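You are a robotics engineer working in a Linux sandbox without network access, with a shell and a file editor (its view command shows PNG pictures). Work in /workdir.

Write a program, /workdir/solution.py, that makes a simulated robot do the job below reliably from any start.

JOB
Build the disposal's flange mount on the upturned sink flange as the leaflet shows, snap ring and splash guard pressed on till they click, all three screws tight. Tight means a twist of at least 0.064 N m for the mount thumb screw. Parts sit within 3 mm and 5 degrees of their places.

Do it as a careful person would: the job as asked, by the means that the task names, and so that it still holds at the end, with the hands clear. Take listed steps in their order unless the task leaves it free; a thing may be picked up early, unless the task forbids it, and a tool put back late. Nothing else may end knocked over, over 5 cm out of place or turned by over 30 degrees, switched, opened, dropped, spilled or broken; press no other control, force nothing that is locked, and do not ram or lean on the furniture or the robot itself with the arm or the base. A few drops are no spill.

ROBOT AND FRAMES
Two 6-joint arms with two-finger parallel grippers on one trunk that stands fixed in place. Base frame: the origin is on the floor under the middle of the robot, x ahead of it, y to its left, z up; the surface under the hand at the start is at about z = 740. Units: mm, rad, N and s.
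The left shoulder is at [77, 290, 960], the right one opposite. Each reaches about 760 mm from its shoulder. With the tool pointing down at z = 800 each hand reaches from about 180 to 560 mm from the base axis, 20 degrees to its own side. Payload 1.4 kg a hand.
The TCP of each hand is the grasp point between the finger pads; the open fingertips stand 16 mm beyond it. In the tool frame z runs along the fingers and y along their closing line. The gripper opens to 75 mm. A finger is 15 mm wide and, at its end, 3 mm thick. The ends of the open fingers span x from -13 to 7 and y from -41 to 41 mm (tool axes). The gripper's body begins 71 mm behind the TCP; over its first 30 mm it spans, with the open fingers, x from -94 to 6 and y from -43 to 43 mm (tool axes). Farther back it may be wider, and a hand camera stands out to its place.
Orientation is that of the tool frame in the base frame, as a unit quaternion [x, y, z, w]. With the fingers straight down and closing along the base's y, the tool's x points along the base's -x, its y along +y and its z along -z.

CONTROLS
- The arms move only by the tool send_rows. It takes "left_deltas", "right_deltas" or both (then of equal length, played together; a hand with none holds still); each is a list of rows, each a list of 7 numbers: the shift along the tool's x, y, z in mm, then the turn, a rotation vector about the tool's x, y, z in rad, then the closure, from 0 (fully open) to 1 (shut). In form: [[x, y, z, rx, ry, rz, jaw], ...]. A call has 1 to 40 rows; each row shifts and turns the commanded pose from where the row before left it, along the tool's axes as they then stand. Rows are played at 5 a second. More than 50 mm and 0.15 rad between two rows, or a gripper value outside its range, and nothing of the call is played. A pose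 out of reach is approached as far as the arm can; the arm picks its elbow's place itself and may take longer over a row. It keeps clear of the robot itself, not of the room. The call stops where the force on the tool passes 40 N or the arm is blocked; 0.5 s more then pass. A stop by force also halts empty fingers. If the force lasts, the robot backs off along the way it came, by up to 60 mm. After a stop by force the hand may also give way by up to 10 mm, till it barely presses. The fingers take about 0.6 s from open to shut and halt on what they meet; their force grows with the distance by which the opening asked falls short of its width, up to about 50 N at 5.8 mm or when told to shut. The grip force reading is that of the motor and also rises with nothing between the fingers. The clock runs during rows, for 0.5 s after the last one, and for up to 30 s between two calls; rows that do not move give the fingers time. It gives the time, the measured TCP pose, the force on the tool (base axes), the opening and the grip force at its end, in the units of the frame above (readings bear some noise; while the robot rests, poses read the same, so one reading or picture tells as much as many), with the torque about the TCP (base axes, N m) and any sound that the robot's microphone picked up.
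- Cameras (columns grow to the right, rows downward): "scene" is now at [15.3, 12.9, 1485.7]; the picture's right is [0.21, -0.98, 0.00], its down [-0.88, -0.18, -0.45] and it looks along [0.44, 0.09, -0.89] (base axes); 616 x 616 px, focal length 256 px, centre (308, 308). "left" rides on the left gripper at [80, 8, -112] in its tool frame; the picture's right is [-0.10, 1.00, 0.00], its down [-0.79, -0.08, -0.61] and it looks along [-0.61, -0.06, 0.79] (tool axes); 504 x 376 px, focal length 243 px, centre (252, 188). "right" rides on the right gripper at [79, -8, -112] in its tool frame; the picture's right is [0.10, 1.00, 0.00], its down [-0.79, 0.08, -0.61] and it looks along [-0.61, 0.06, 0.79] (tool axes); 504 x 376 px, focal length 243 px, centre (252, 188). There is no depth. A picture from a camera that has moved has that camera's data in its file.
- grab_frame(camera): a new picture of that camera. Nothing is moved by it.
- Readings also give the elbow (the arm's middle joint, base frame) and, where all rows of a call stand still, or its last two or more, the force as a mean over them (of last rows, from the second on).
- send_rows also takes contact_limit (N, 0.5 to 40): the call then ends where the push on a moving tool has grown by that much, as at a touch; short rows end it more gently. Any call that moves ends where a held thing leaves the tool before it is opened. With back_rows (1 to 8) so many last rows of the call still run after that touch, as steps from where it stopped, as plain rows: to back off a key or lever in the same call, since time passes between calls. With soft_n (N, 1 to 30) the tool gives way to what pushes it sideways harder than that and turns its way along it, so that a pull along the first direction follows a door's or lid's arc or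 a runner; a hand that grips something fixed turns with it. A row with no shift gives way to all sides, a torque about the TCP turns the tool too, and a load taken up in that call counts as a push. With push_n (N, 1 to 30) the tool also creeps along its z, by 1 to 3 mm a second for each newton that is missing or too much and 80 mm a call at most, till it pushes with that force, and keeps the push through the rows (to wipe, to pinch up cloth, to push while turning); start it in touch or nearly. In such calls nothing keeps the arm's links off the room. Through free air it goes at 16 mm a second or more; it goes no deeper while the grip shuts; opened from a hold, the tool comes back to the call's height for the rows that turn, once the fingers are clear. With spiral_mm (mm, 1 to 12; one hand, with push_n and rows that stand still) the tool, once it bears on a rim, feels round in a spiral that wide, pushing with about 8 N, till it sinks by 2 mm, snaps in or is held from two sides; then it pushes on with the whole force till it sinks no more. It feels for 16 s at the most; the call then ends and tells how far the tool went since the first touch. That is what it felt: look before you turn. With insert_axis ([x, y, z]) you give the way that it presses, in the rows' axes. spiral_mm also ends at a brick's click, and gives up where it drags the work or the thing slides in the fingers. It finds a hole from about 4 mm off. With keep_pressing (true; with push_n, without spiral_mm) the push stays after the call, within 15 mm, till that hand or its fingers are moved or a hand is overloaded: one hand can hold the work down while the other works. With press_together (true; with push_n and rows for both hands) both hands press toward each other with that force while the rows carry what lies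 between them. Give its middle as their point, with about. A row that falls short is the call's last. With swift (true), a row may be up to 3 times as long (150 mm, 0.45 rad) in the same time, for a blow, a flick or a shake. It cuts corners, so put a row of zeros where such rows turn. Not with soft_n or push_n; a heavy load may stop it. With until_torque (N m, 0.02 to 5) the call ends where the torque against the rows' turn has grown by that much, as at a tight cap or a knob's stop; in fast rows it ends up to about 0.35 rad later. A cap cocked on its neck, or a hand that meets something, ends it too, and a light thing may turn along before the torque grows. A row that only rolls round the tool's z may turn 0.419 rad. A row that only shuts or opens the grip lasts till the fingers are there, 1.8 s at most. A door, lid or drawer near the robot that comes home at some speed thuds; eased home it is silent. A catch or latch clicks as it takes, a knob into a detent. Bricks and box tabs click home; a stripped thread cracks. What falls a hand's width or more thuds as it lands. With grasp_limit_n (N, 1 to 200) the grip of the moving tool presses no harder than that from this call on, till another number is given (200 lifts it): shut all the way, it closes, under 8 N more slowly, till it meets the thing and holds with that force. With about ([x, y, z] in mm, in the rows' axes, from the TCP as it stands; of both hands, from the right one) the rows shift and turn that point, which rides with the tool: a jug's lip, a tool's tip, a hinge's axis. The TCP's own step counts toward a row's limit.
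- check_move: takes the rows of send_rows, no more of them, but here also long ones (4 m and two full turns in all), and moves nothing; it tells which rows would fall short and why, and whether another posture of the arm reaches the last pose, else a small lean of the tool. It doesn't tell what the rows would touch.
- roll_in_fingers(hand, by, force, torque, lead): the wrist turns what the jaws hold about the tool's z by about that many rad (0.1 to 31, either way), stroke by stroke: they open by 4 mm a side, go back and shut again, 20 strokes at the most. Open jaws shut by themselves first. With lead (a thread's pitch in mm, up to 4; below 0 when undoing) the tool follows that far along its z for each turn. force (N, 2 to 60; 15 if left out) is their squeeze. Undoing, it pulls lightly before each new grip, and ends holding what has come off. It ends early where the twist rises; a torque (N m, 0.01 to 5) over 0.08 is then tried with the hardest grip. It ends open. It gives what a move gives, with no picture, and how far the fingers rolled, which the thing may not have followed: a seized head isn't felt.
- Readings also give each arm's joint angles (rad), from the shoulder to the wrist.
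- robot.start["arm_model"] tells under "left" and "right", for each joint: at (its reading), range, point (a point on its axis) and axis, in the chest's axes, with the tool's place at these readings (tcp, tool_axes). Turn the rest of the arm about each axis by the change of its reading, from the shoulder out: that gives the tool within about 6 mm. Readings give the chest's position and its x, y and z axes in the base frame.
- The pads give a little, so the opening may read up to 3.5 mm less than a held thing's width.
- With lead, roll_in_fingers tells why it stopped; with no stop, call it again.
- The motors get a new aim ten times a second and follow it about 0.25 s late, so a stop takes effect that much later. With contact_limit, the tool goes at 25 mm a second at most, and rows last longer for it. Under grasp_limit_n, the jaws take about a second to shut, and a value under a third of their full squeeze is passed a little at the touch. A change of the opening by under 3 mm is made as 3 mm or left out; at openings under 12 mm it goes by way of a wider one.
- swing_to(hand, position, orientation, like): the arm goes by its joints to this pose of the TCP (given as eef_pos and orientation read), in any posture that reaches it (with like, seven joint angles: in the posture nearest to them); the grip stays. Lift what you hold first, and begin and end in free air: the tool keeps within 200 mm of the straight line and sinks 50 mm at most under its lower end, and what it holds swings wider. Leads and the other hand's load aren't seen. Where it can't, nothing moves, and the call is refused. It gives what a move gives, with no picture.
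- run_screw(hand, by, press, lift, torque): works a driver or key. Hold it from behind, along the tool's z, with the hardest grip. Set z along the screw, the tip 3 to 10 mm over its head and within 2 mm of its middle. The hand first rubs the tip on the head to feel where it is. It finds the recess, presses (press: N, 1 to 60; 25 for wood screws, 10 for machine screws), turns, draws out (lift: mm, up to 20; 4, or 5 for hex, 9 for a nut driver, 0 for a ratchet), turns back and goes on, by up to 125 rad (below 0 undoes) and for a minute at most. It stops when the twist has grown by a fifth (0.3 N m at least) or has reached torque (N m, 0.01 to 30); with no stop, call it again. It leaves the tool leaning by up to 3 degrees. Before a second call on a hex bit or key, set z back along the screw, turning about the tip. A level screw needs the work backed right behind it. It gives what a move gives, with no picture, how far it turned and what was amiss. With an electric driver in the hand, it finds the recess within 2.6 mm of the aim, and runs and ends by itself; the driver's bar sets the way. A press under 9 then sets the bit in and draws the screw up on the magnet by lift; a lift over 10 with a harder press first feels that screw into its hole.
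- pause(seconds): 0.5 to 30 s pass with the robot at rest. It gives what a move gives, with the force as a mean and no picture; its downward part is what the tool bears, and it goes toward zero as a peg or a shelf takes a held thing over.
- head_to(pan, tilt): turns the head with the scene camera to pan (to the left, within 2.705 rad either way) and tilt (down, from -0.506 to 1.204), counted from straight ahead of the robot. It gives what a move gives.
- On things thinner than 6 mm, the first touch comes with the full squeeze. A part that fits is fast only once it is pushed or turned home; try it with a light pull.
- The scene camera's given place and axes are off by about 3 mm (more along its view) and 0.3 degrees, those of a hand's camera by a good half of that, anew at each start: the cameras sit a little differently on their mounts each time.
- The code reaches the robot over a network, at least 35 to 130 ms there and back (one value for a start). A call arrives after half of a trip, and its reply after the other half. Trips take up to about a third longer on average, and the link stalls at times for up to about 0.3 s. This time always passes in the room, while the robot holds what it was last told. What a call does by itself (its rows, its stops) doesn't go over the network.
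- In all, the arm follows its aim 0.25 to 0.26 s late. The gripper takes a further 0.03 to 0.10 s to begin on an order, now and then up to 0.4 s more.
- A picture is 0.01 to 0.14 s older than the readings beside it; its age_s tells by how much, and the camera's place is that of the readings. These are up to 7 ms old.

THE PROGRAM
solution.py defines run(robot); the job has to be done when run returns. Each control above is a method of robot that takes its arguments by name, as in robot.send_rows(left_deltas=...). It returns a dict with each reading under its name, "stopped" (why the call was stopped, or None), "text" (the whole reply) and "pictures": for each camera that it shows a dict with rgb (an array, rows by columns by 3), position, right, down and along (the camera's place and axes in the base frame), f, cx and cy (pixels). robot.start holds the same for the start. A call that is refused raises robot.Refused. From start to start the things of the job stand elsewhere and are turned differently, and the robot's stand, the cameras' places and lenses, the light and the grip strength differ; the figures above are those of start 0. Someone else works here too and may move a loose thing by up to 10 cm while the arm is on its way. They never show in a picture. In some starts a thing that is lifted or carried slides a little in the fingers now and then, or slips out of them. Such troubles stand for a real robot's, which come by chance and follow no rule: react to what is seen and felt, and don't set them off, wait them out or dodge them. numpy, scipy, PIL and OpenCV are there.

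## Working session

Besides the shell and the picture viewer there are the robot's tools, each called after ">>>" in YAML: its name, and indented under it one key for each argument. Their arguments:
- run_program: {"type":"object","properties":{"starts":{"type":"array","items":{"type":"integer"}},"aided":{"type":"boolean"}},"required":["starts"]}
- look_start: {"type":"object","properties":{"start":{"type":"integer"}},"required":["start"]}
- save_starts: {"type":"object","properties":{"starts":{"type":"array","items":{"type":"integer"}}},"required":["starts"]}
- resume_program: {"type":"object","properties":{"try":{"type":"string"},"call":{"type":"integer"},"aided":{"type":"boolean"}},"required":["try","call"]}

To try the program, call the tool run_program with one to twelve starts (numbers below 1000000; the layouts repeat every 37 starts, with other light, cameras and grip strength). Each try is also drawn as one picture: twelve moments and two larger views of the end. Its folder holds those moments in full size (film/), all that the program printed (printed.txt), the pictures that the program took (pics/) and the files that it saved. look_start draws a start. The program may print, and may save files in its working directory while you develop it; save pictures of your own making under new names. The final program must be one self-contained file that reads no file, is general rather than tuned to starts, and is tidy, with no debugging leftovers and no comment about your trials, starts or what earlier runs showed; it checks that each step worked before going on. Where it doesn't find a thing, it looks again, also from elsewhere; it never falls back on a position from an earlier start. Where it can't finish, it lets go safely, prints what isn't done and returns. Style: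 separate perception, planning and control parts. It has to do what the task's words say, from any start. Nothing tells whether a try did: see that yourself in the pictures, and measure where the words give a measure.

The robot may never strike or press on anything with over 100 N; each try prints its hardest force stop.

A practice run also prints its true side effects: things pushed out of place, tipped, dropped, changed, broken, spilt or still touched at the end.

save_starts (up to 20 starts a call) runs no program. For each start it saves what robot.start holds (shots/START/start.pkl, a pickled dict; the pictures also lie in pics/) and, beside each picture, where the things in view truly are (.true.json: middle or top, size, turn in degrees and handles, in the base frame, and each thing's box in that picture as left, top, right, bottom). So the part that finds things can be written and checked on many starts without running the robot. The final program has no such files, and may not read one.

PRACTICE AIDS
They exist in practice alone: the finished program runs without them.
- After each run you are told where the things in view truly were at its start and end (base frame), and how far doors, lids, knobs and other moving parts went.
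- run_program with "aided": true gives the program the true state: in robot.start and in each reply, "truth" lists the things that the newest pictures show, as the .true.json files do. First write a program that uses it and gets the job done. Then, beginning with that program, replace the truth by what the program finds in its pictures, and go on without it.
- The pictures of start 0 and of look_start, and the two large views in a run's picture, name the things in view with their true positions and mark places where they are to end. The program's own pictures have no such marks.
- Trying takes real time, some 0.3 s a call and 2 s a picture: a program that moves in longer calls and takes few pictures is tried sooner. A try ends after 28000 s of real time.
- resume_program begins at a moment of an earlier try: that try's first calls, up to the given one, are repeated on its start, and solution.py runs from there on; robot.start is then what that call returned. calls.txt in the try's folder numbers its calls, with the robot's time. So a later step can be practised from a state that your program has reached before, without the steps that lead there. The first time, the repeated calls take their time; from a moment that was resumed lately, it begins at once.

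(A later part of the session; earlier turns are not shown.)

```bash
cd /workdir; cat src/c_view.py src/d_find.py src/e_bench.py
```

```text
# ======================================================================
# Perception: pictures and edge fits
# ======================================================================

# The left hand's outline in its own picture, with the jaws open and shut.
HAND_OPEN = np.array([(188, 160), (165, 190), (95, 252), (82, 274), (130, 345), (150, 376), (370, 376),
                      (410, 335), (446, 276), (412, 230), (340, 175), (317, 149), (313, 165), (328, 262),
                      (258, 268), (258, 300), (194, 300), (194, 175)], float)
HAND_SHUT = np.array([(250, 155), (238, 182), (188, 245), (148, 278), (130, 345), (150, 376), (385, 376),
                      (398, 335), (385, 290), (312, 238), (264, 182), (253, 155), (250, 170), (252, 262),
                      (252, 268), (252, 300), (252, 300), (252, 170)], float)


class View:
    """A hand camera's picture with the camera's pose."""

    def __init__(self, picture, camera, side, opening):
        self.camera, self.focal = camera, picture["f"]
        self.middle = np.array([picture["cx"], picture["cy"]], float)
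        image = cv2.GaussianBlur(picture["rgb"].astype(np.float32), (0, 0), 0.6)
        red, green, blue = cv2.split(image)
        total = red + green + blue + 30
        self.channels = np.dstack([np.sqrt(total / 765), (red - blue) / total,
                                   (1.5 * green - 0.75 * (red + blue)) / total])
        self.size = np.array(image.shape[1::-1])
        outline = HAND_SHUT + (HAND_OPEN - HAND_SHUT) * opening / 75
        if side == "right":
            outline = outline * [-1, 1] + [self.size[0], 0]
        hand = cv2.fillPoly(np.zeros(image.shape[:2], np.uint8), [outline.round().astype(np.int32)], 1)
        self.blocked = cv2.dilate(hand, cv2.getStructuringElement(cv2.MORPH_ELLIPSE, (11, 11))) > 0
        self.blocked[:3] = self.blocked[-3:] = self.blocked[:, :3] = self.blocked[:, -3:] = True

    @property
    def eye(self):
        return self.camera[:3, 3]

    def project(self, points):
        local = (points - self.eye) @ self.camera[:3, :3]
        depth = np.where(local[..., 2:] > 10, local[..., 2:], 1e-3)
        return local[..., :2] / depth * self.focal + self.middle

    def ground(self, pixels, height):
        """Where the rays through these pixels meet a level; far away where they do not."""
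        rays = np.concatenate([(pixels - self.middle) / self.focal, np.ones_like(pixels[..., :1])], -1)
        rays = rays @ self.camera[:3, :3].T
        return self.eye + rays * (height - self.eye[2]) / np.minimum(rays[..., 2:], -1e-3)

    def shows(self, pixels):
        index = np.clip(pixels, 0, self.size - 1).astype(int)
        return ~self.blocked[index[..., 1], index[..., 0]]

    def sample(self, pixels):
        return cv2.remap(self.channels, np.clip(pixels - 0.5, -9, 999).astype(np.float32), None,
                         cv2.INTER_CUBIC, borderMode=cv2.BORDER_REPLICATE)

    def sees(self, points, others=()):
        """Which points are hidden neither by the hand nor by the others, given as shapes with their poses."""
        seen = self.shows(self.project(points))
        for other, place in others:
            back = inverse(place)
            seen &= ~other.hides(apply(back, points), apply(back, self.eye), slack=-1.0)
        return seen

    def expect(self, shape, frame, others=(), clip=True):
        """The edge points in view: their rows, pixels and outward directions."""
        rows = shape.edges(apply(inverse(frame), self.eye))
        if clip:
            rows = rows[self.sees(apply(frame, rows[:, :3]), others)]
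        points = apply(frame, rows[:, :3])
        pixels = self.project(points)
        along = self.project(points + 0.1 * rows[:, 3:6] @ frame[:3, :3].T) - pixels
        outside = self.project(points + 0.1 * rows[:, 6:9] @ frame[:3, :3].T) - pixels
        out = along[:, ::-1] * [1, -1] / (np.linalg.norm(along, axis=1, keepdims=True) + 1e-12)
        return rows, pixels, out * np.where((out * outside).sum(1, keepdims=True) < 0, -1, 1)

    def find_edges(self, looks, pixels, out, spread):
        """For each point, the distance to the likeliest edge across it, and a weight."""
        if not len(pixels):
            return np.zeros(0), np.zeros(0)
        reach = math.ceil(2.5 * spread) + 1.5
        steps = np.arange(-reach, reach + 0.1, 0.5)
        grid = pixels[:, None] + steps[None, :, None] * out[:, None]
        beside = (out[:, ::-1] * [1, -1])[:, None]
        profile = sum(self.sample(grid + k * beside) for k in (-1, 0, 1)) / 3
        change = profile[:, :-2] - profile[:, 2:]
        edge = np.where(looks.any(1)[:, None], (change * looks[:, None]).sum(2), np.linalg.norm(change, axis=2))
        before, here, after, steps = edge[:, :-2], edge[:, 1:-1], edge[:, 2:], steps[2:-2]
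        peak = (here >= before) & (here > after) & (here > 0.01)
        merit = np.where(peak, np.sqrt(np.abs(here)) * np.exp(-0.5 * (steps / spread) ** 2), 0)
        best = (np.arange(len(pixels)), merit.argmax(1))
        bend = np.minimum(before[best] - 2 * here[best] + after[best], -1e-9)
        distance = steps[best[1]] + np.clip(0.25 * (before[best] - after[best]) / bend, -0.5, 0.5)
        return distance, np.where(merit[best] > 0, np.minimum(1, here[best] / 0.035), 0)

    def sensitivity(self, points, out, origin):
        """How the points move across their edges as their thing is nudged."""
        local = (points - self.eye) @ self.camera[:3, :3]
        gain = np.c_[out, -(out * local[:, :2]).sum(1) / local[:, 2]] * self.focal / local[:, 2:]
        gain = gain @ self.camera[:3, :3].T
        return np.c_[gain, np.cross(points - origin, gain)]


class Fit:
    """A fitted pose, its information matrix, and the share of its edges that the picture bears out."""

    def __init__(self, view, shape, frame, information, agrees):
        self.view, self.shape, self.frame, self.information = view, shape, frame, information
        self.support = agrees.mean() if len(agrees) else 0.0
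        self.share = len(agrees) / max(1, len(shape.edges(apply(inverse(frame), view.eye))))
        self.merit = self.support * min(1.0, 1.3 * self.share) ** 0.5

    def colour(self, others=(), percentile=50):
        """The face's brightness at this percentile, with its middling warmth and greenness."""
        points = apply(self.frame, self.shape.skin[0])
        points = points[self.view.sees(points, others)]
        if not len(points):
            return np.full(3, -9.0)
        samples = self.view.sample(self.view.project(points)[None])[0]
        return np.r_[np.percentile(samples[:, 0], percentile), np.median(samples[:, 1:], 0)]

    def has_colour(self, others=()):
        colour, (_, low, high) = self.colour(others), self.shape.skin
        return bool(np.all((low <= colour) & (colour <= high)))


def fit_shape(view, shape, frame, leeway, spreads=(4, 2.5, 1.5, 1, 1), others=(), prior=None, pivot=None, keys=True):
    """Fits a shape to the picture's edges.

    Leeway is the spread of the three shifts and three turns away from the prior pose, along and about
    the axes of the pivot. Without keys, the marks that depend on the thing's turn are left out.
    """
    prior = frame if prior is None else prior
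    pivot = shift(*prior[:3, 3]) if pivot is None else pivot
    axes, lever = pivot[:3, :3].T, pivot[:3, 3] - prior[:3, 3]
    motion = np.block([[axes, axes @ np.cross(np.eye(3), lever).T], [0 * axes, axes]])
    stiffness = motion.T @ np.diag(1 / np.array(leeway, float) ** 2) @ motion
    for spread in spreads:
        rows, pixels, out = view.expect(shape, frame, others)
        used = (rows[:, 13] == 0) | keys
        rows, pixels, out = rows[used], pixels[used], out[used]
        distance, strength = view.find_edges(rows[:, 9:12], pixels, out, spread)
        target = pixels + distance[:, None] * out
        scale = max(0.35, 0.35 * spread)
        for _ in range(3):
            points = apply(frame, rows[:, :3])
            miss = ((target - view.project(points)) * out).sum(1)
            weight = strength / (1 + (miss / scale) ** 2) / (2 * scale) ** 2
            slope = view.sensitivity(points, out, frame[:3, 3])
            information = slope.T @ (slope * weight[:, None])
            pull = slope.T @ (weight * miss) + stiffness @ offset(prior, frame)
            frame = nudged(frame, np.linalg.solve(information + stiffness, pull))
    return Fit(view, shape, frame, information, (strength > 0.3) * np.exp(-0.5 * (miss / 0.7) ** 2))


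# ======================================================================
# Perception: finding things
# ======================================================================

def likely_places(view, shape, frame, reach, count, keys=False):
    """The best few places within reach of a pose, at its height and attitude, by the edges around them."""
    coarse = float(np.clip(1.7 * view.focal / norm(view.eye - frame[:3, 3]), 1.0, 3.0))
    smooth = cv2.GaussianBlur(view.channels, (0, 0), 0.8 * coarse)
    slopes = np.stack(np.gradient(smooth, axis=(1, 0)), -1) * coarse
    step, tile = round(2 * coarse), 24
    pixels = np.stack(np.meshgrid(np.arange(0, view.size[0], step), np.arange(0, view.size[1], step)), -1) + 0.5
    places = view.ground(pixels, frame[2, 3])
    wanted = np.linalg.norm(places - frame[:3, 3], axis=-1) < reach
    scores = np.zeros(wanted.shape, np.float32)
    for top, left in itertools.product(range(0, scores.shape[0], tile), range(0, scores.shape[1], tile)):
        area = np.s_[top:top + tile, left:left + tile]
        spots = places[area][wanted[area]]
        if not len(spots):
            continue
        rows, _, out = view.expect(shape, pose(frame, spots.mean(0)), clip=False)
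        used = np.flatnonzero((rows[:, 13] == 0) | keys)
        used = used[np.linspace(0, len(used) - 1, min(len(used), 56)).astype(int)]
        looks, out = rows[used, 9:12], out[used]
        at = view.project(spots[:, None] + rows[used, :3] @ frame[:3, :3].T)
        seen, index = view.shows(at), np.clip(at, 0, view.size - 1).astype(int)
        slope = slopes[index[..., 1], index[..., 0]]
        across = -np.einsum("gncd,nd->gnc", slope, out)
        along = np.linalg.norm(np.einsum("gncd,nd->gnc", slope, out[:, ::-1] * [1, -1]), axis=2)
        edge = np.where(looks.any(1), (across * looks).sum(2), np.linalg.norm(across, axis=2))
        votes = np.clip((edge - along) / 0.012, 0, 1) * seen
        scores[area][wanted[area]] = votes.sum(1) / np.maximum(seen.sum(1), 0.75 * len(used))
    peaks = np.flatnonzero((scores == cv2.dilate(scores, np.ones((5, 5)))) & (scores > 0.15))
    peaks = peaks[np.argsort(-scores.flat[peaks])[:count]]
    return [(scores.flat[peak], pose(frame, places.reshape(-1, 3)[peak])) for peak in peaks]


def search(view, shape, frame, reach, leeway, others=(), count=5, keys=False):
    """Fits of a shape within reach of a pose, the best first."""
    fits = [fit_shape(view, shape, place, leeway, (4, 3, 2, 1.5, 1, 1), others, keys=keys)
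            for _, place in likely_places(view, shape, frame, reach, count, keys)]
    return sorted((fit for fit in fits if fit.has_colour(others)), key=lambda fit: -fit.merit)


def find_board(view, near, others=()):
    """The board's fit, turned as nearly like the given pose as its square allows, or None."""
    def fit_from(frame):
        return fit_shape(view, BOARD, laid(frame, TABLE), [30, 30, 15, 0.06, 0.06, 0.15],
                         (8, 6, 4, 3, 2, 1.5, 1, 1), others)

    best = fit_shape(view, BOARD, near, [6, 6, 4, 0.02, 0.02, 0.03], others=others, prior=laid(near, TABLE))
    if best.merit < 0.65:
        best = max(best, fit_from(near), key=lambda fit: fit.merit)
    if best.merit < 0.58:
        places = [place for yaw in np.arange(-40, 50, 10) * DEG
                  for place in likely_places(view, BOARD, level(*near[:2, 3], TABLE, yaw_of(near) + yaw), 280, 2, True)]
        places = sorted(places, key=lambda place: -place[0])[:4]
        best = max([best] + [fit_from(frame) for _, frame in places], key=lambda fit: fit.merit)
    return best if best.merit > 0.5 and best.support > 0.58 else None


def label_signs(fit):
    """For each side of the board, from -y round to -x, how much it looks like the labelled one; 0 if unseen."""
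    signs, along = np.zeros(4), np.r_[np.arange(-60, 60, 2), np.arange(-96, -87), np.arange(88, 97)]
    face = np.array([(x, -100, z) for x in along for z in range(10, 22, 2)], float)
    for side in range(4):
        frame = fit.frame @ turn(z=side * math.pi / 2)
        towards, points = apply(inverse(frame), fit.view.eye) - (0, -100, 15), apply(frame, face)
        warmth, seen = fit.view.sample(fit.view.project(points)[None])[0, :, 1], fit.view.sees(points)
        middle, ends = warmth[seen & (np.abs(face[:, 0]) < 70)], warmth[seen & (np.abs(face[:, 0]) > 70)]
        if -towards[1] > 0.2 * norm(towards) and len(middle) > 100 and len(ends) > 30:
            signs[side] = np.median(ends) - np.median(middle) - 0.045
    return signs


def tray_points(view):
    """Places on the table that the green trays cover."""
    green = cv2.erode((view.channels[..., 2] > 0.07).astype(np.uint8), np.ones((5, 5))) > 0
    rows, columns = np.nonzero((green & ~view.blocked)[::3, ::3])
    points = view.ground(3.0 * np.c_[columns, rows], TABLE + 4)
    return points[np.linalg.norm(points - view.eye, axis=1) < 600, :2]


def fit_held(view, shape, tool, held, others=()):
    """Fits a thing that may have slid or swivelled between the fingertips since it was last seen."""
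    pivot, leeway = tool @ shift(2, 0, 11), [4, 2, 4, 0.06, 0.1, 0.03]
    fits = [fit_shape(view, shape, tool @ held, leeway, others=others, pivot=pivot)]
    if fits[0].support < 0.7:
        for slide, *angles in itertools.product((0, -5, 5), (0, -0.08, 0.08), (0, -0.12, 0.12), (0,)):
            frame = pivot @ shift(slide, 0, 0) @ turn(*angles) @ inverse(pivot) @ tool @ held
            fits.append(fit_shape(view, shape, frame, leeway, (4, 2.5, 1.5, 1), others, pivot=pivot))
    best = max(fits, key=lambda fit: fit.merit)
    return fit_shape(view, shape, best.frame, leeway, (1.5, 1, 1), others, pivot=pivot)


def swept(section, azimuth=0.0):
    """Points given by radius and height, at each degree round the z axis."""
    angle = azimuth + np.arange(360) * DEG
    return np.stack([np.outer(section[:, 0], np.cos(angle)), np.outer(section[:, 0], np.sin(angle)),
                     np.outer(section[:, 1], np.ones(360))], -1).reshape(-1, 3)


def mark_profile(fit, others=()):
    """For each degree by which the ring may be turned from its pose, how well its mark stands out there."""
    view, shape, frame = fit.view, fit.shape, fit.frame
    section, azimuth, half = shape.mark
    local = swept(section, azimuth)
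    eye, points = apply(inverse(frame), view.eye), apply(frame, local)
    behind = eye + (local - eye) * (eye[2] + 1) / (eye[2] - local[:, 2:])
    free = (view.sees(points, others) & ~shape.hides(behind, eye, slack=-0.8, count=1)).reshape(-1, 360)
    unlike = (view.sample(view.project(points).reshape(-1, 360, 2)) - fit.colour(others, 30)) / [0.1, 0.09, 0.045]
    unlike[..., 0] = np.maximum(unlike[..., 0], 0)
    alike = (np.exp(-0.5 * (unlike ** 2).sum(2)) * free).sum(0)
    half = round(half / DEG)

    def window(first, last):
        total, count = (sum(np.roll(row, -k) for k in range(first, last + 1)) for row in (alike, free.sum(0)))
        return total / np.maximum(count, 1), count / len(section) / (last - first + 1)

    (inside, share), (before, share_before), (after, share_after) = (
        window(1 - half, half - 1), window(-2 * half - 3, -half - 2), window(half + 2, 2 * half + 3))
    profile = (inside - (before + after) / 2 - 0.3 * np.abs(before - after)) \
        * np.sqrt(np.minimum(share, np.minimum(share_before, share_after)))
    return np.tile(profile.reshape(shape.folds, -1).sum(0), shape.folds)


def slit_profile(fit, others=()):
    """For each degree by which the guard may be turned from its pose, how well its eight slits show there."""
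    view, frame = fit.view, fit.frame
    local = swept(np.array([(radius, 3.0) for radius in range(12, 30)]))
    points = apply(frame, local)
    free = view.sees(points, others) & ~GUARD.hides(local, apply(inverse(frame), view.eye), slack=-1.5, count=2)
    free = free.reshape(-1, 360)
    free &= np.roll(free, 5, 1) & np.roll(free, -5, 1)
    colour = view.sample(view.project(points).reshape(-1, 360, 2))
    line = ((colour - (np.roll(colour, 5, 1) + np.roll(colour, -5, 1)) / 2) * free[..., None]).mean(0)
    return 3 * np.tile(np.linalg.norm(line, axis=1).reshape(8, -1).sum(0), 8)


def read_turn(fit, profile, others=()):
    """Adds a view's evidence to a profile; gives the turned pose once the profile has one clear peak, else None."""
    shape = fit.shape
    profile += slit_profile(fit, others) if shape is GUARD else mark_profile(fit, others)
    peak, period = profile.argmax(), 360 / shape.folds
    rival = profile[np.abs(wrap(np.arange(360) - peak, period)) > min(20, period / 4)].max()
    LOG('      profile', peak, 'peak %.2f rival %.2f' % (profile[peak], rival))  # dev
    if profile[peak] < 0.25 or profile[peak] < 1.6 * rival:
        return None
    frame = fit.frame @ turn(z=wrap(peak, period) * DEG)
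    if shape in (GASKET, MOUNTING_RING):
        frame = fit_shape(fit.view, shape, frame, [2, 2, 2, 0.02, 0.02, 0.06], (2.5, 1.5, 1, 1), others).frame
    return frame


class Bench:
    """What is known of the things on the table.

    Loose parts are kept as sightings, each a score and a pose; mounted parts as their poses on the board.
    """

    def __init__(self, parts):
        self.board, self.trays = None, np.zeros((0, 2))
        self.sightings, self.mounted = {part: [] for part in parts}, {}

    def stack(self, without=None):
        """The board and what is on it, as shapes with their poses."""
        return [(BOARD, self.board)] + [(part.shape, self.board @ place)
                                        for key, (part, place) in self.mounted.items() if key != without]

    def around(self, frame):
        """The things that a hand has to keep clear of when it takes the part at this pose."""
        return self.stack() + [(part.resting_shape, place) for part, sightings in self.sightings.items()
                               for score, place in sightings if score > 0.6 and norm(place[:2, 3] - frame[:2, 3]) > 30]

    def see_board(self, view, others=(), near=None):
        """Fits the board and notes its pose; None if it is not in view."""
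        if near is None:
            near, others = self.board, list(others) + self.stack()[1:]
        fit = find_board(view, near, others)
        LOG('      board', fit and 'sup %.2f merit %.2f %s' % (fit.support, fit.merit, fmt(fit.frame)), TRUE('flange'))  # dev
        if fit:
            SHOW(view, 'board', [(BOARD, fit.frame)])  # dev
            self.board = fit.frame
        return fit

    def see_mounted(self, view, key, play=3.0):
        """Fits a mounted part near its noted place, in a view in which the board has been seen."""
        part, place = self.mounted[key]
        leeway = [1.0, 1.0, play, 0.03, 0.03, part.leeway(0, True)[5]]
        fit = fit_shape(view, part.shape, self.board @ place, leeway, others=self.stack(key))
        LOG('      mounted', part.name, 'sup %.2f share %.2f' % (fit.support, fit.share), fmt(inverse(self.board) @ fit.frame), TRUE(part.name, True))  # dev
        SHOW(view, 'mounted', [(part.shape, fit.frame)])  # dev
        return fit

    def note(self, part, frame, score):
        """Adds a sighting, which replaces those at the same place and inherits their scores."""
        self.sightings[part].append((score + self.forget(part, frame), frame))

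    def forget(self, part, frame):
        same = [norm(place[:2, 3] - frame[:2, 3]) < 25 for _, place in self.sightings[part]]
        score = sum(score for (score, _), here in zip(self.sightings[part], same) if here)
        self.sightings[part] = [sighting for sighting, here in zip(self.sightings[part], same) if not here]
        return score

    def find(self, view, part, near, reach, count=5):
        """The good fits of a loose part within reach of a point, the best first, one for each place."""
        found = []
        for fit in search(view, part.resting_shape, shift(*near[:2], part.lying), reach, part.leeway(10),
                          self.stack(), count):
            place = fit.frame[:3, 3]
            if (fit.support > 0.55 and fit.merit > 0.45 and norm(place[:2] - self.board[:2, 3]) > 90
                    and all(norm(place - other.frame[:3, 3]) > 25 for other in found)):
                found.append(fit)
                LOG('      found', part.name, 'sup %.2f merit %.2f' % (fit.support, fit.merit), fmt(fit.frame), TRUE(part.name))  # dev
        SHOW(view, 'find', [(part.resting_shape, fit.frame) for fit in found])  # dev
        return found

    def scan(self, view, near, parts):
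        """Notes the trays and the loose parts that a wide view shows."""
        self.trays = np.vstack([self.trays, tray_points(view)])
        for part in parts:
            for fit in self.find(view, part, near, 330, 14 if part.shape is SCREW else 6):
                self.note(part, fit.frame, fit.merit)

    def refit(self, view, part, frame):
        """A loose part's pose, from a view close to where it was last seen; None if it is not there."""
        shape, others = part.resting_shape, self.stack()
        fits = [fit_shape(view, shape, frame, part.leeway(4, True), others=others)]
        if fits[0].support < 0.7:
            fits += search(view, shape, frame, 20, part.leeway(6, True), others, 4, keys=True)
        fit = max(fits, key=lambda fit: fit.merit)
        LOG('      refit', part.name, 'sup %.2f first %.2f share %.2f' % (fit.support, fits[0].support, fit.share), fmt(fit.frame), TRUE(part.name))  # dev
        SHOW(view, 'refit', [(shape, fit.frame)])  # dev
        return fit.frame if fit.support > 0.5 and fit.has_colour(others) else None
```

```bash
cd /workdir; cat src/g_arm.py src/h_plan.py
```

```text
# ======================================================================
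# Planning: the arm's model
# ======================================================================

def twist(axis, point, angle):
    matrix = rotation(axis * angle)
    return pose(matrix, point - matrix @ point)


class Kinematics:
    """One arm as its motors read it: a turret, three joints in a plane, and a wrist."""

    def __init__(self, model, chest):
        self.moving = [i for i, axis in enumerate(model["axis"]) if norm(axis) > 0.5]
        self.rest, self.limits, points, axes = (np.array(model[k], float)[self.moving]
                                                for k in ("at", "range", "point", "axis"))
        self.points, self.axes = points + chest, axes / np.linalg.norm(axes, axis=1, keepdims=True)
        self.tool = pose(Rotation.from_matrix(np.array(model["tool_axes"]).T).as_matrix(),
                         np.array(model["tcp"]) + chest)
        self.base = self.points[0]
        along = np.linalg.lstsq(np.c_[self.axes[4], -self.axes[5]], self.points[5] - self.points[4], rcond=None)[0]
        wrist = self.points[4] + along[0] * self.axes[4]
        self.wrist = apply(inverse(self.tool), wrist)
        self.ahead = np.cross(self.axes[1], UP)
        chain = np.diff([*self.points[:4], wrist], axis=0)
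        self.links = chain @ self.ahead + 1j * chain[:, 2]

    def forward(self, joints):
        """The tool's pose, and a point on each joint's axis with that axis."""
        frame, points, axes = np.eye(4), [], []
        for point, axis, angle in zip(self.points, self.axes, joints - self.rest):
            points.append(apply(frame, point))
            axes.append(frame[:3, :3] @ axis)
            frame = frame @ twist(axis, point, angle)
        return frame @ self.tool, np.array(points), np.array(axes)

    def solve(self, target):
        """The joint angles for a pose with the elbow up, or None beyond the arm's length."""
        wrist = apply(target, self.wrist) - self.base
        heading = math.atan2(wrist[1], wrist[0])
        ahead = np.array([math.cos(heading), math.sin(heading), 0])
        pointing, resting = target[:3, 2], self.tool[:3, 2]
        pitch = -np.angle(complex(pointing @ ahead, pointing[2]) / complex(resting @ self.ahead, resting[2]))
        span = complex(wrist @ ahead, wrist[2]) - self.links[0] - self.links[3] * np.exp(-1j * pitch)
        upper, fore, length = abs(self.links[1]), abs(self.links[2]), abs(span)
        if not 30 < length < upper + fore - 0.01:
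            return None
        raised = np.angle(span) + math.acos((upper ** 2 + length ** 2 - fore ** 2) / (2 * upper * length))
        shoulder = -wrap(raised - np.angle(self.links[1]))
        elbow = -wrap(np.angle((span - upper * np.exp(1j * raised)) / self.links[2])) - shoulder
        turret = wrap(heading - math.atan2(self.ahead[1], self.ahead[0])) * self.axes[0, 2]
        left = rotation(self.axes[1] * -pitch) @ rotation(self.axes[0] * -turret) @ target[:3, :3]
        swing = math.atan2(np.cross(resting, left[:, 2]) @ self.axes[4], resting @ left[:, 2])
        roll = rotation_vector(rotation(self.axes[4] * -swing) @ left @ self.tool[:3, :3].T) @ self.axes[5]
        joints = self.rest + [turret, shoulder, elbow, pitch - shoulder - elbow, swing, roll]
        joints[5] = wrap(joints[5])
        return joints

    def margin(self, joints):
        """How far the joints are from their limits and the elbow from being straight."""
        if joints is None:
            return -1.0
        return min((joints - self.limits[:, 0]).min(), (self.limits[:, 1] - joints).min(), joints[2] - 0.3)


class Calibration:
    """Learns where the tool truly is from pictures of the board, which lies level on the table.

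    Unknown are the joints' zeros, the wrist's sag, the shoulder's pose, the camera's mount and the board's place.
    """

    SPREAD = np.array([0.005, 0.02, 0.02, 0.05, 0.05, 0.025, 0.007, 0.007,
                       3, 3, 5, 0.008, 0.012, 0.002, 0.6, 0.6, 0.8, 0.002, 0.002, 0.002])
    EXPECTED = np.array([0, 0.018, -0.01, 0, 0, 0, 0.011, 0.019, 0, 0, 0, 0, -0.012, 0, 0, 0, 0, 0, 0, 0])
    SLACK = np.array([0.0033, 0.0005, 0, 0.0002, 0.0008, 0.0008])
    NOISE = np.diag(np.array([0.8, 0.8, 1.2, 0.003, 0.003, 0.003]) ** 2)

    def __init__(self, kinematics, mount):
        self.kinematics, self.mount = kinematics, mount
        self.forget()

    def forget(self):
        self.values, self.sightings, self.board, self.misfit = self.EXPECTED.copy(), [], None, 0.0

    def _model(self, joints, way):
        tool, points, axes = self.kinematics.forward(joints)
        weight = np.cross(apply(tool, (-35, 0, -100)) - points[3:5], (0, 0, -0.01))
        load = (weight * axes[3:5]).sum(1)
        angles = self.values[:6] - self.SLACK * way
        angles[3:5] += self.values[6:8] * load
        error = shift(*self.values[8:11]) @ twist(self.values[11:14], points[0], 1.0)
        for axis, point, angle in zip(axes, points, angles):
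            error = error @ twist(axis, point, angle)
        return error @ tool, points, axes, load

    def tool(self, joints, way=0.0):
        """The tool's true pose; way tells, from -1 to 1, in which direction each motor last pulled."""
        return self._model(joints, way)[0]

    def camera(self, tool):
        return tool @ nudged(self.mount, self.values[14:20])

    def joints_for(self, target, way=0.0, passes=3):
        """The joint angles that truly bring the tool to a pose, or None."""
        joints = self.kinematics.solve(target)
        for _ in range(passes):
            if joints is None:
                return None
            joints = self.kinematics.solve(
                self.kinematics.forward(joints)[0] @ inverse(self.tool(joints, way)) @ target)
        return joints

    def learn(self, joints, way, fit):
        """Takes in a fit of the board, seen at these joint angles."""
        covariance = 3 * np.linalg.inv(fit.information + 1e-4 * np.eye(6)) + self.NOISE
        if self.board is None:
            self.board = level(*fit.frame[:2, 3], TABLE, yaw_of(fit.frame))
        self.sightings.append((joints, way, inverse(fit.view.camera) @ fit.frame, np.linalg.inv(covariance)))
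        for robust in (False, False, True, True):
            self._improve(robust)

    def agree_with(self, other):
        """Shifts this arm's idea of the table to the other arm's, unless the board was moved in between."""
        gap = other.board[:3, 3] - self.board[:3, 3]
        if norm(gap) < 45:
            self.values[8:11] += gap
            self.board = shift(*gap) @ self.board

    def _improve(self, robust):
        count = len(self.values)
        normal = np.diag(np.r_[1 / self.SPREAD ** 2, 1e-6, 1e-6, 1e-6])
        pull = np.r_[(self.EXPECTED - self.values) / self.SPREAD ** 2, 0, 0, 0]
        self.misfit = norm((self.EXPECTED - self.values) / self.SPREAD) ** 2
        for joints, way, seen, weight in self.sightings:
            tool, points, axes, load = self._model(joints, way)
            camera = self.camera(tool)
            frame = camera @ seen
            miss, place, slope = offset(frame, self.board), frame[:3, 3], np.zeros((6, count + 3))
            slope[:, :6] = np.c_[np.cross(axes, place - points), axes].T
            slope[:, 6:8] = slope[:, 3:5] * load
            for first, basis, pivot in ((8, np.eye(3), points[0]), (14, tool[:3, :3].T, camera[:3, 3])):
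                slope[:3, first:first + 3] = basis.T
                slope[:, first + 3:first + 6] = np.c_[np.cross(basis, place - pivot), basis].T
            slope[[0, 1, 5], [count, count + 1, count + 2]] = -1
            self.misfit += miss @ weight @ miss
            if robust:
                weight = weight / (1 + miss @ weight @ miss / 20)
            normal += slope.T @ weight @ slope
            pull -= slope.T @ weight @ miss
        step = np.linalg.solve(normal, pull)
        self.values = self.values + step[:count]
        self.board = nudged(self.board, np.r_[step[count:count + 2], 0, 0, 0, step[-1]])


# ======================================================================
# Planning: grasps, viewpoints and paths
# ======================================================================

TIP = np.array([4.6, 0, 16.0])
PASSING = 900.0


class Part:
    """A loose part: how it lies, how it is pinched, and how it goes on. Heights are those of its underside."""

    def __init__(self, name, shape, lying, sway, radius, azimuths, tips, opening, width, entry, lowest, seat, yaws):
        self.name, self.shape, self.lying, self.sway = name, shape, TABLE + lying, sway
        self.resting_shape = SCREW_IN_SLEEVE if shape is SCREW else shape
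        self.radius, self.azimuths, self.tips = radius, np.array(azimuths) * DEG, tips
        self.opening, self.width = opening, width
        self.entry, self.lowest, self.seat, self.yaws = entry, lowest, seat, np.array(yaws) * DEG

    def grasps(self, lean):
        return [pinch(self.radius, azimuth, self.tips, flip, lean) for azimuth in self.azimuths for flip in (-1, 1)]

    def leeway(self, spread, keys=False):
        turning = keys and self.shape in (GASKET, MOUNTING_RING)
        return [spread, spread, 6, self.sway, self.sway, 0.06 if turning else 0.001]

    def fills(self, opening):
        return self.width[0] <= opening <= self.width[1]

    def misturn(self, yaw):
        """By how much the part, at this yaw on the board, is turned from the way that the leaflet shows."""
        return wrap(yaw, 2 * math.pi / self.shape.folds) if self.shape.folds else 0.0


ROUND = range(0, 360, 15)
BETWEEN_LUGS = [lug + gap for lug in (90, 210, 330) for gap in (30, 45, 60, 75, 90)]
FIBER_GASKET = Part("fiber gasket", GASKET, 11, 0.08, 74.3, [0], 5, 22, (0.7, 6), 74, 35, 34, ROUND)
BACKUP = Part("backup ring", BACKUP_RING, 4, 0.03, 66.6, ROUND, 4.5, 22, (0.7, 6), 74, 39, 37, ROUND)
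MOUNTING = Part("mounting ring", MOUNTING_RING, 4, 0.03, 46.6, BETWEEN_LUGS, 7, 26, (4, 11), 74, 69, 40, ROUND)
SNAP = Part("snap ring", SNAP_RING, 10, 0.12, 46.6, [0], 7, 22, (0.7, 6), 74, 69, 58, ROUND)
THUMB_SCREW = Part("thumb screw", SCREW, 7, 0.02, 0, range(0, 180, 15), 39.5, 34, (15, 23), 56, 47, 47.5, ROUND)
SPLASH_GUARD = Part("splash guard", GUARD, 4, 0.03, 35.6, ROUND, 13.5, 22, (1.5, 8), 74, 68, 68, range(0, 360, 45))
PARTS = FIBER_GASKET, BACKUP, MOUNTING, SNAP, THUMB_SCREW, SPLASH_GUARD


def attitude(yaw, lean):
    """The tool pointing down, its camera side turned by yaw from the robot and its wrist leaning to that side."""
    return turn(z=yaw) @ DOWN @ turn(y=-lean)


def tips_at(point, yaw, lean, x=TIP[0]):
    return shift(*point) @ attitude(yaw, lean) @ shift(-x, 0, -TIP[2])


def pinch(radius, azimuth, tips, flip, lean):
    """The tool's pose that pinches a ring's wall, or at radius 0 a screw's head, with the fingertips at a height."""
    return turn(z=azimuth) @ tips_at((radius, 0, tips), flip * math.pi / 2, lean, 1 + 8 * max(0.0, lean))


def viewpoint(point, yaw, lean, distance):
    """A tool pose from which the hand's camera sees a point just short of the fingertips."""
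    facing = attitude(yaw, lean)
    place = point - apply(facing, [80 - distance * math.sin(20 * DEG), 0, distance * math.cos(20 * DEG) - 112])
    return pose(facing, (*place[:2], max(place[2], TABLE + 135)))


def hand_points(opening):
    """Points on the outline of the fingers, the gripper's body and the camera, in the tool frame."""
    points = [(104, y, -108) for y in (-15, 15)]
    points += [(x, y, -71) for x in (7, -27, -60, -94) for y in (-67, -33, 0, 33, 67)]
    for z, thickness in ((16, 2), (12, 2.5), (8, 3.2), (0, 4.7), (-10, 6.6), (-20, 10), (-32, 15), (-45, 20)):
        back = min(2.6, 0.95 * z - 14)
        points += [(x, sign * (opening / 2 + y), z) for sign in (-1, 1)
                   for x, y in ((6.6, 0), (6.6, thickness), (back / 2 + 3.3, thickness / 2), (back, 1))]
    return np.array(points, float)


class Arm:
    """Tells how well one arm can take a pose."""

    def __init__(self, kinematics, calibration):
        self.kinematics, self.calibration, self.body = kinematics, calibration, Shape()
        self.body.solid(-1, 9000, 0, 878, (158 - 9000, 0))
        self.body.solid(-1, 60, 0, 1010, kinematics.base[:2])

    def heading(self, point):
        return math.atan2(*(point[:2] - self.kinematics.base[:2])[::-1])

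    def distance(self, point):
        return norm(point[:2] - self.kinematics.base[:2])

    def strain(self, tool, opening=0.0, obstacles=(), room=3.0):
        """0 for an easy pose, up to about 2 near the arm's limits, and infinite for one that it cannot take."""
        joints = self.calibration.joints_for(tool, passes=1)
        margin, points = self.kinematics.margin(joints), hand_points(opening)
        if margin < 0.06:
            return math.inf
        body = self.body.gap(apply(self.kinematics.forward(joints)[0], points))
        gap = min((shape.gap(apply(inverse(frame) @ tool, points)) for shape, frame in obstacles), default=99)
        if body < 2 or gap < room:
            return math.inf
        return max(0.0, 1.2 - 3 * margin) + max(0.0, 1 - body / 25) + max(0.0, 0.6 - 0.1 * (gap - room))

    def within_reach(self, tool):
        """The pose, or else the nearest one toward the middle of the arm's range; None if there is none."""
        heading = self.heading(tool[:3, 3])
        easy = self.kinematics.base[:2] + 330 * np.array([math.cos(heading), math.sin(heading)])
        way = np.array([max(easy[0], 350), easy[1]]) - tool[:2, 3]
        poses = (shift(*share * way, 0) @ tool for share in np.linspace(0, 1, 2 + int(norm(way) / 15)))
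        return next((frame for frame in poses if self.strain(frame, 30) < 1.2), None)


def plan_transfer(arm, part, start, goals, around_start, around_goal):
    """The easiest grasp and goal for taking a part from its start to one of the goals, given with their costs."""
    known = {}

    def strain(tool, lift, opening, obstacles):
        key = (lift, *np.round(tool[:3].ravel() * 100).astype(int))
        if key not in known:
            known[key] = arm.strain(tool, opening, obstacles)
            if known[key] < math.inf:
                known[key] += arm.strain(shift(0, 0, lift) @ tool, opening)
        return known[key]

    best = math.inf, None, None
    for lean, lean_cost in ((0, 0), (10, 0.1), (20, 0.5), (-10, 0.8), (27, 1.2), (35, 2.5)):
        for grasp in part.grasps(lean * DEG) if lean_cost < best[0] else ():
            taking = lean_cost + strain(start @ grasp, 60, part.opening, around_start)
            for goal, goal_cost in goals:
                if taking + goal_cost < best[0]:
                    cost = taking + goal_cost + strain(goal @ grasp, 40, 14 + part.width[1], around_goal)
                    best = min(best, (cost, grasp, goal), key=lambda option: option[0])
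    return best


def plan_sweep(arm, centre, radius, half_width, top, first, last, obstacles):
    """Tool poses by which the shut fingertips push a mark round a frame's z axis, from one azimuth to another."""
    way, heading, best = np.sign(last - first), arm.heading(centre[:3, 3]), (math.inf, None)
    for lean, yaw in itertools.product((21 * DEG, 10 * DEG, 0), (heading, 0, heading - 0.6, heading + 0.6)):
        touching = apply(tips_at((0, 0, 0), yaw, lean), hand_points(0))
        touching, path = touching[touching[:, 2] < 9.5], []
        for angle in np.r_[first - way * 7 / radius, np.linspace(first, last, 2 + int(abs(last - first) * radius / 5))]:
            mark = centre @ turn(z=angle) @ shift(radius, 0, top - 8)
            behind = (half_width + (touching @ mark[:3, 1] * way).max()) / radius
            path.append(tips_at(apply(centre @ turn(z=angle - way * behind), (radius, 0, top - 8)), yaw, lean))
        checked = path[::4] + path[-1:] + [shift(0, 0, 40) @ path[0], shift(0, 0, 40) @ path[-1]]
        cost = max(arm.strain(tool, 0, obstacles, 1.0) for tool in checked) + 21 * DEG - lean
        best = min(best, (cost, path), key=lambda option: option[0])
        if cost < 0.3:
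            break
    return best[1]


def plan_drag(arms, board, trays):
    """The pull toward the robot after which both arms work best on the board.

    The board keeps off the trays, and comes hardly nearer than they lie, so that it stays on the table.
    """
    def covered(frame):
        local = apply(inverse(frame), np.c_[trays, np.full(len(trays), TABLE)])
        return (np.abs(local[:, :2]).max(1) < 108).sum()

    def cost(pull):
        near, far = sorted(arm.distance(board[:3, 3] + pull) for arm in arms)
        return max(0, near - 440) + 0.7 * max(0, far - 510) + 0.1 * norm(pull) + 12 * pull.any()

    front = apply(board, [(x, y, 0) for x in (-100, 100) for y in (-100, 100)])[:, 0].min()
    room = min(board[0, 3] - 380, front - np.percentile(trays[:, 0], 1) + 30) if len(trays) else 0
    pulls = [np.zeros(3)]
    for angle in np.arange(-30, 31, 10) * DEG:
        for length in range(5, 111, 5):
            pull = -length * np.array([math.cos(angle), math.sin(angle), 0])
            if -pull[0] > room or covered(shift(*pull) @ board) > covered(board) + 3:
                break
            pulls.append(pull)
    return min(pulls, key=cost)


def plan_presses(arm, board, ear):
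    """Poses, the best first, in which the open fingertips straddle the neck as near its middle as they can."""
    def straddle(azimuth, distance, z):
        return board @ turn(z=azimuth) @ tips_at((distance, 0, z), 0, 0, 6.6)

    def cost(azimuth):
        tool = straddle(azimuth, 19, 59)
        if min(abs(wrap(azimuth + side * 61 * DEG - ear)) for side in (-1, 1)) < 24 * DEG:
            return math.inf
        return arm.strain(tool, 75) + arm.strain(shift(0, 0, 50) @ tool, 75) + arm.distance(tool[:3, 3]) / 100

    options, chosen = sorted((cost(azimuth), azimuth) for azimuth in np.array(ROUND) * DEG), []
    for value, azimuth in options:
        if value < math.inf and all(abs(wrap(azimuth - other)) > 40 * DEG for other in chosen):
            chosen.append(azimuth)
    return [inverse(board) @ straddle(azimuth, 19, 0) for azimuth in chosen]


def plan_stroke(arm, head, obstacles):
    """The tool's lean, and its yaws over the longest clockwise turn that it can give a screw's head."""
    best = 0, []
    for lean in (0, 8 * DEG, 14 * DEG):
        run = []
        for yaw in arm.heading(head) + np.arange(104, -105, -8) * DEG:
            tool = tips_at(head, yaw, lean, 1 + 8 * lean)
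            fits = arm.strain(tool, 34, obstacles) + arm.strain(shift(0, 0, 30) @ tool) < math.inf
            run = run + [yaw] if fits else []
            best = max(best, (lean, run), key=lambda option: len(option[1]))
        if len(best[1]) >= 20:
            break
    return best


def plan_hold(arm, board, pull, tips, obstacles):
    """The pinch of the neck's wall, relative to the board, by which the arm can best pull the board; or None."""
    ahead = math.atan2(pull[1], pull[0]) - yaw_of(board)

    def cost(option):
        side, flip, lean = option
        tool = board @ pinch(40.5, ahead + side, tips, flip, lean)
        return abs(side) + lean + arm.strain(tool, 22, obstacles) + arm.strain(shift(0, 0, 40) @ tool) \
            + arm.strain(shift(*pull) @ tool, 22)

    best = min(itertools.product(np.arange(-60, 61, 15) * DEG, (-1, 1), np.array([0, 10, 20]) * DEG), key=cost)
    return pinch(40.5, ahead + best[0], tips, *best[1:]) if cost(best) < math.inf else None
```

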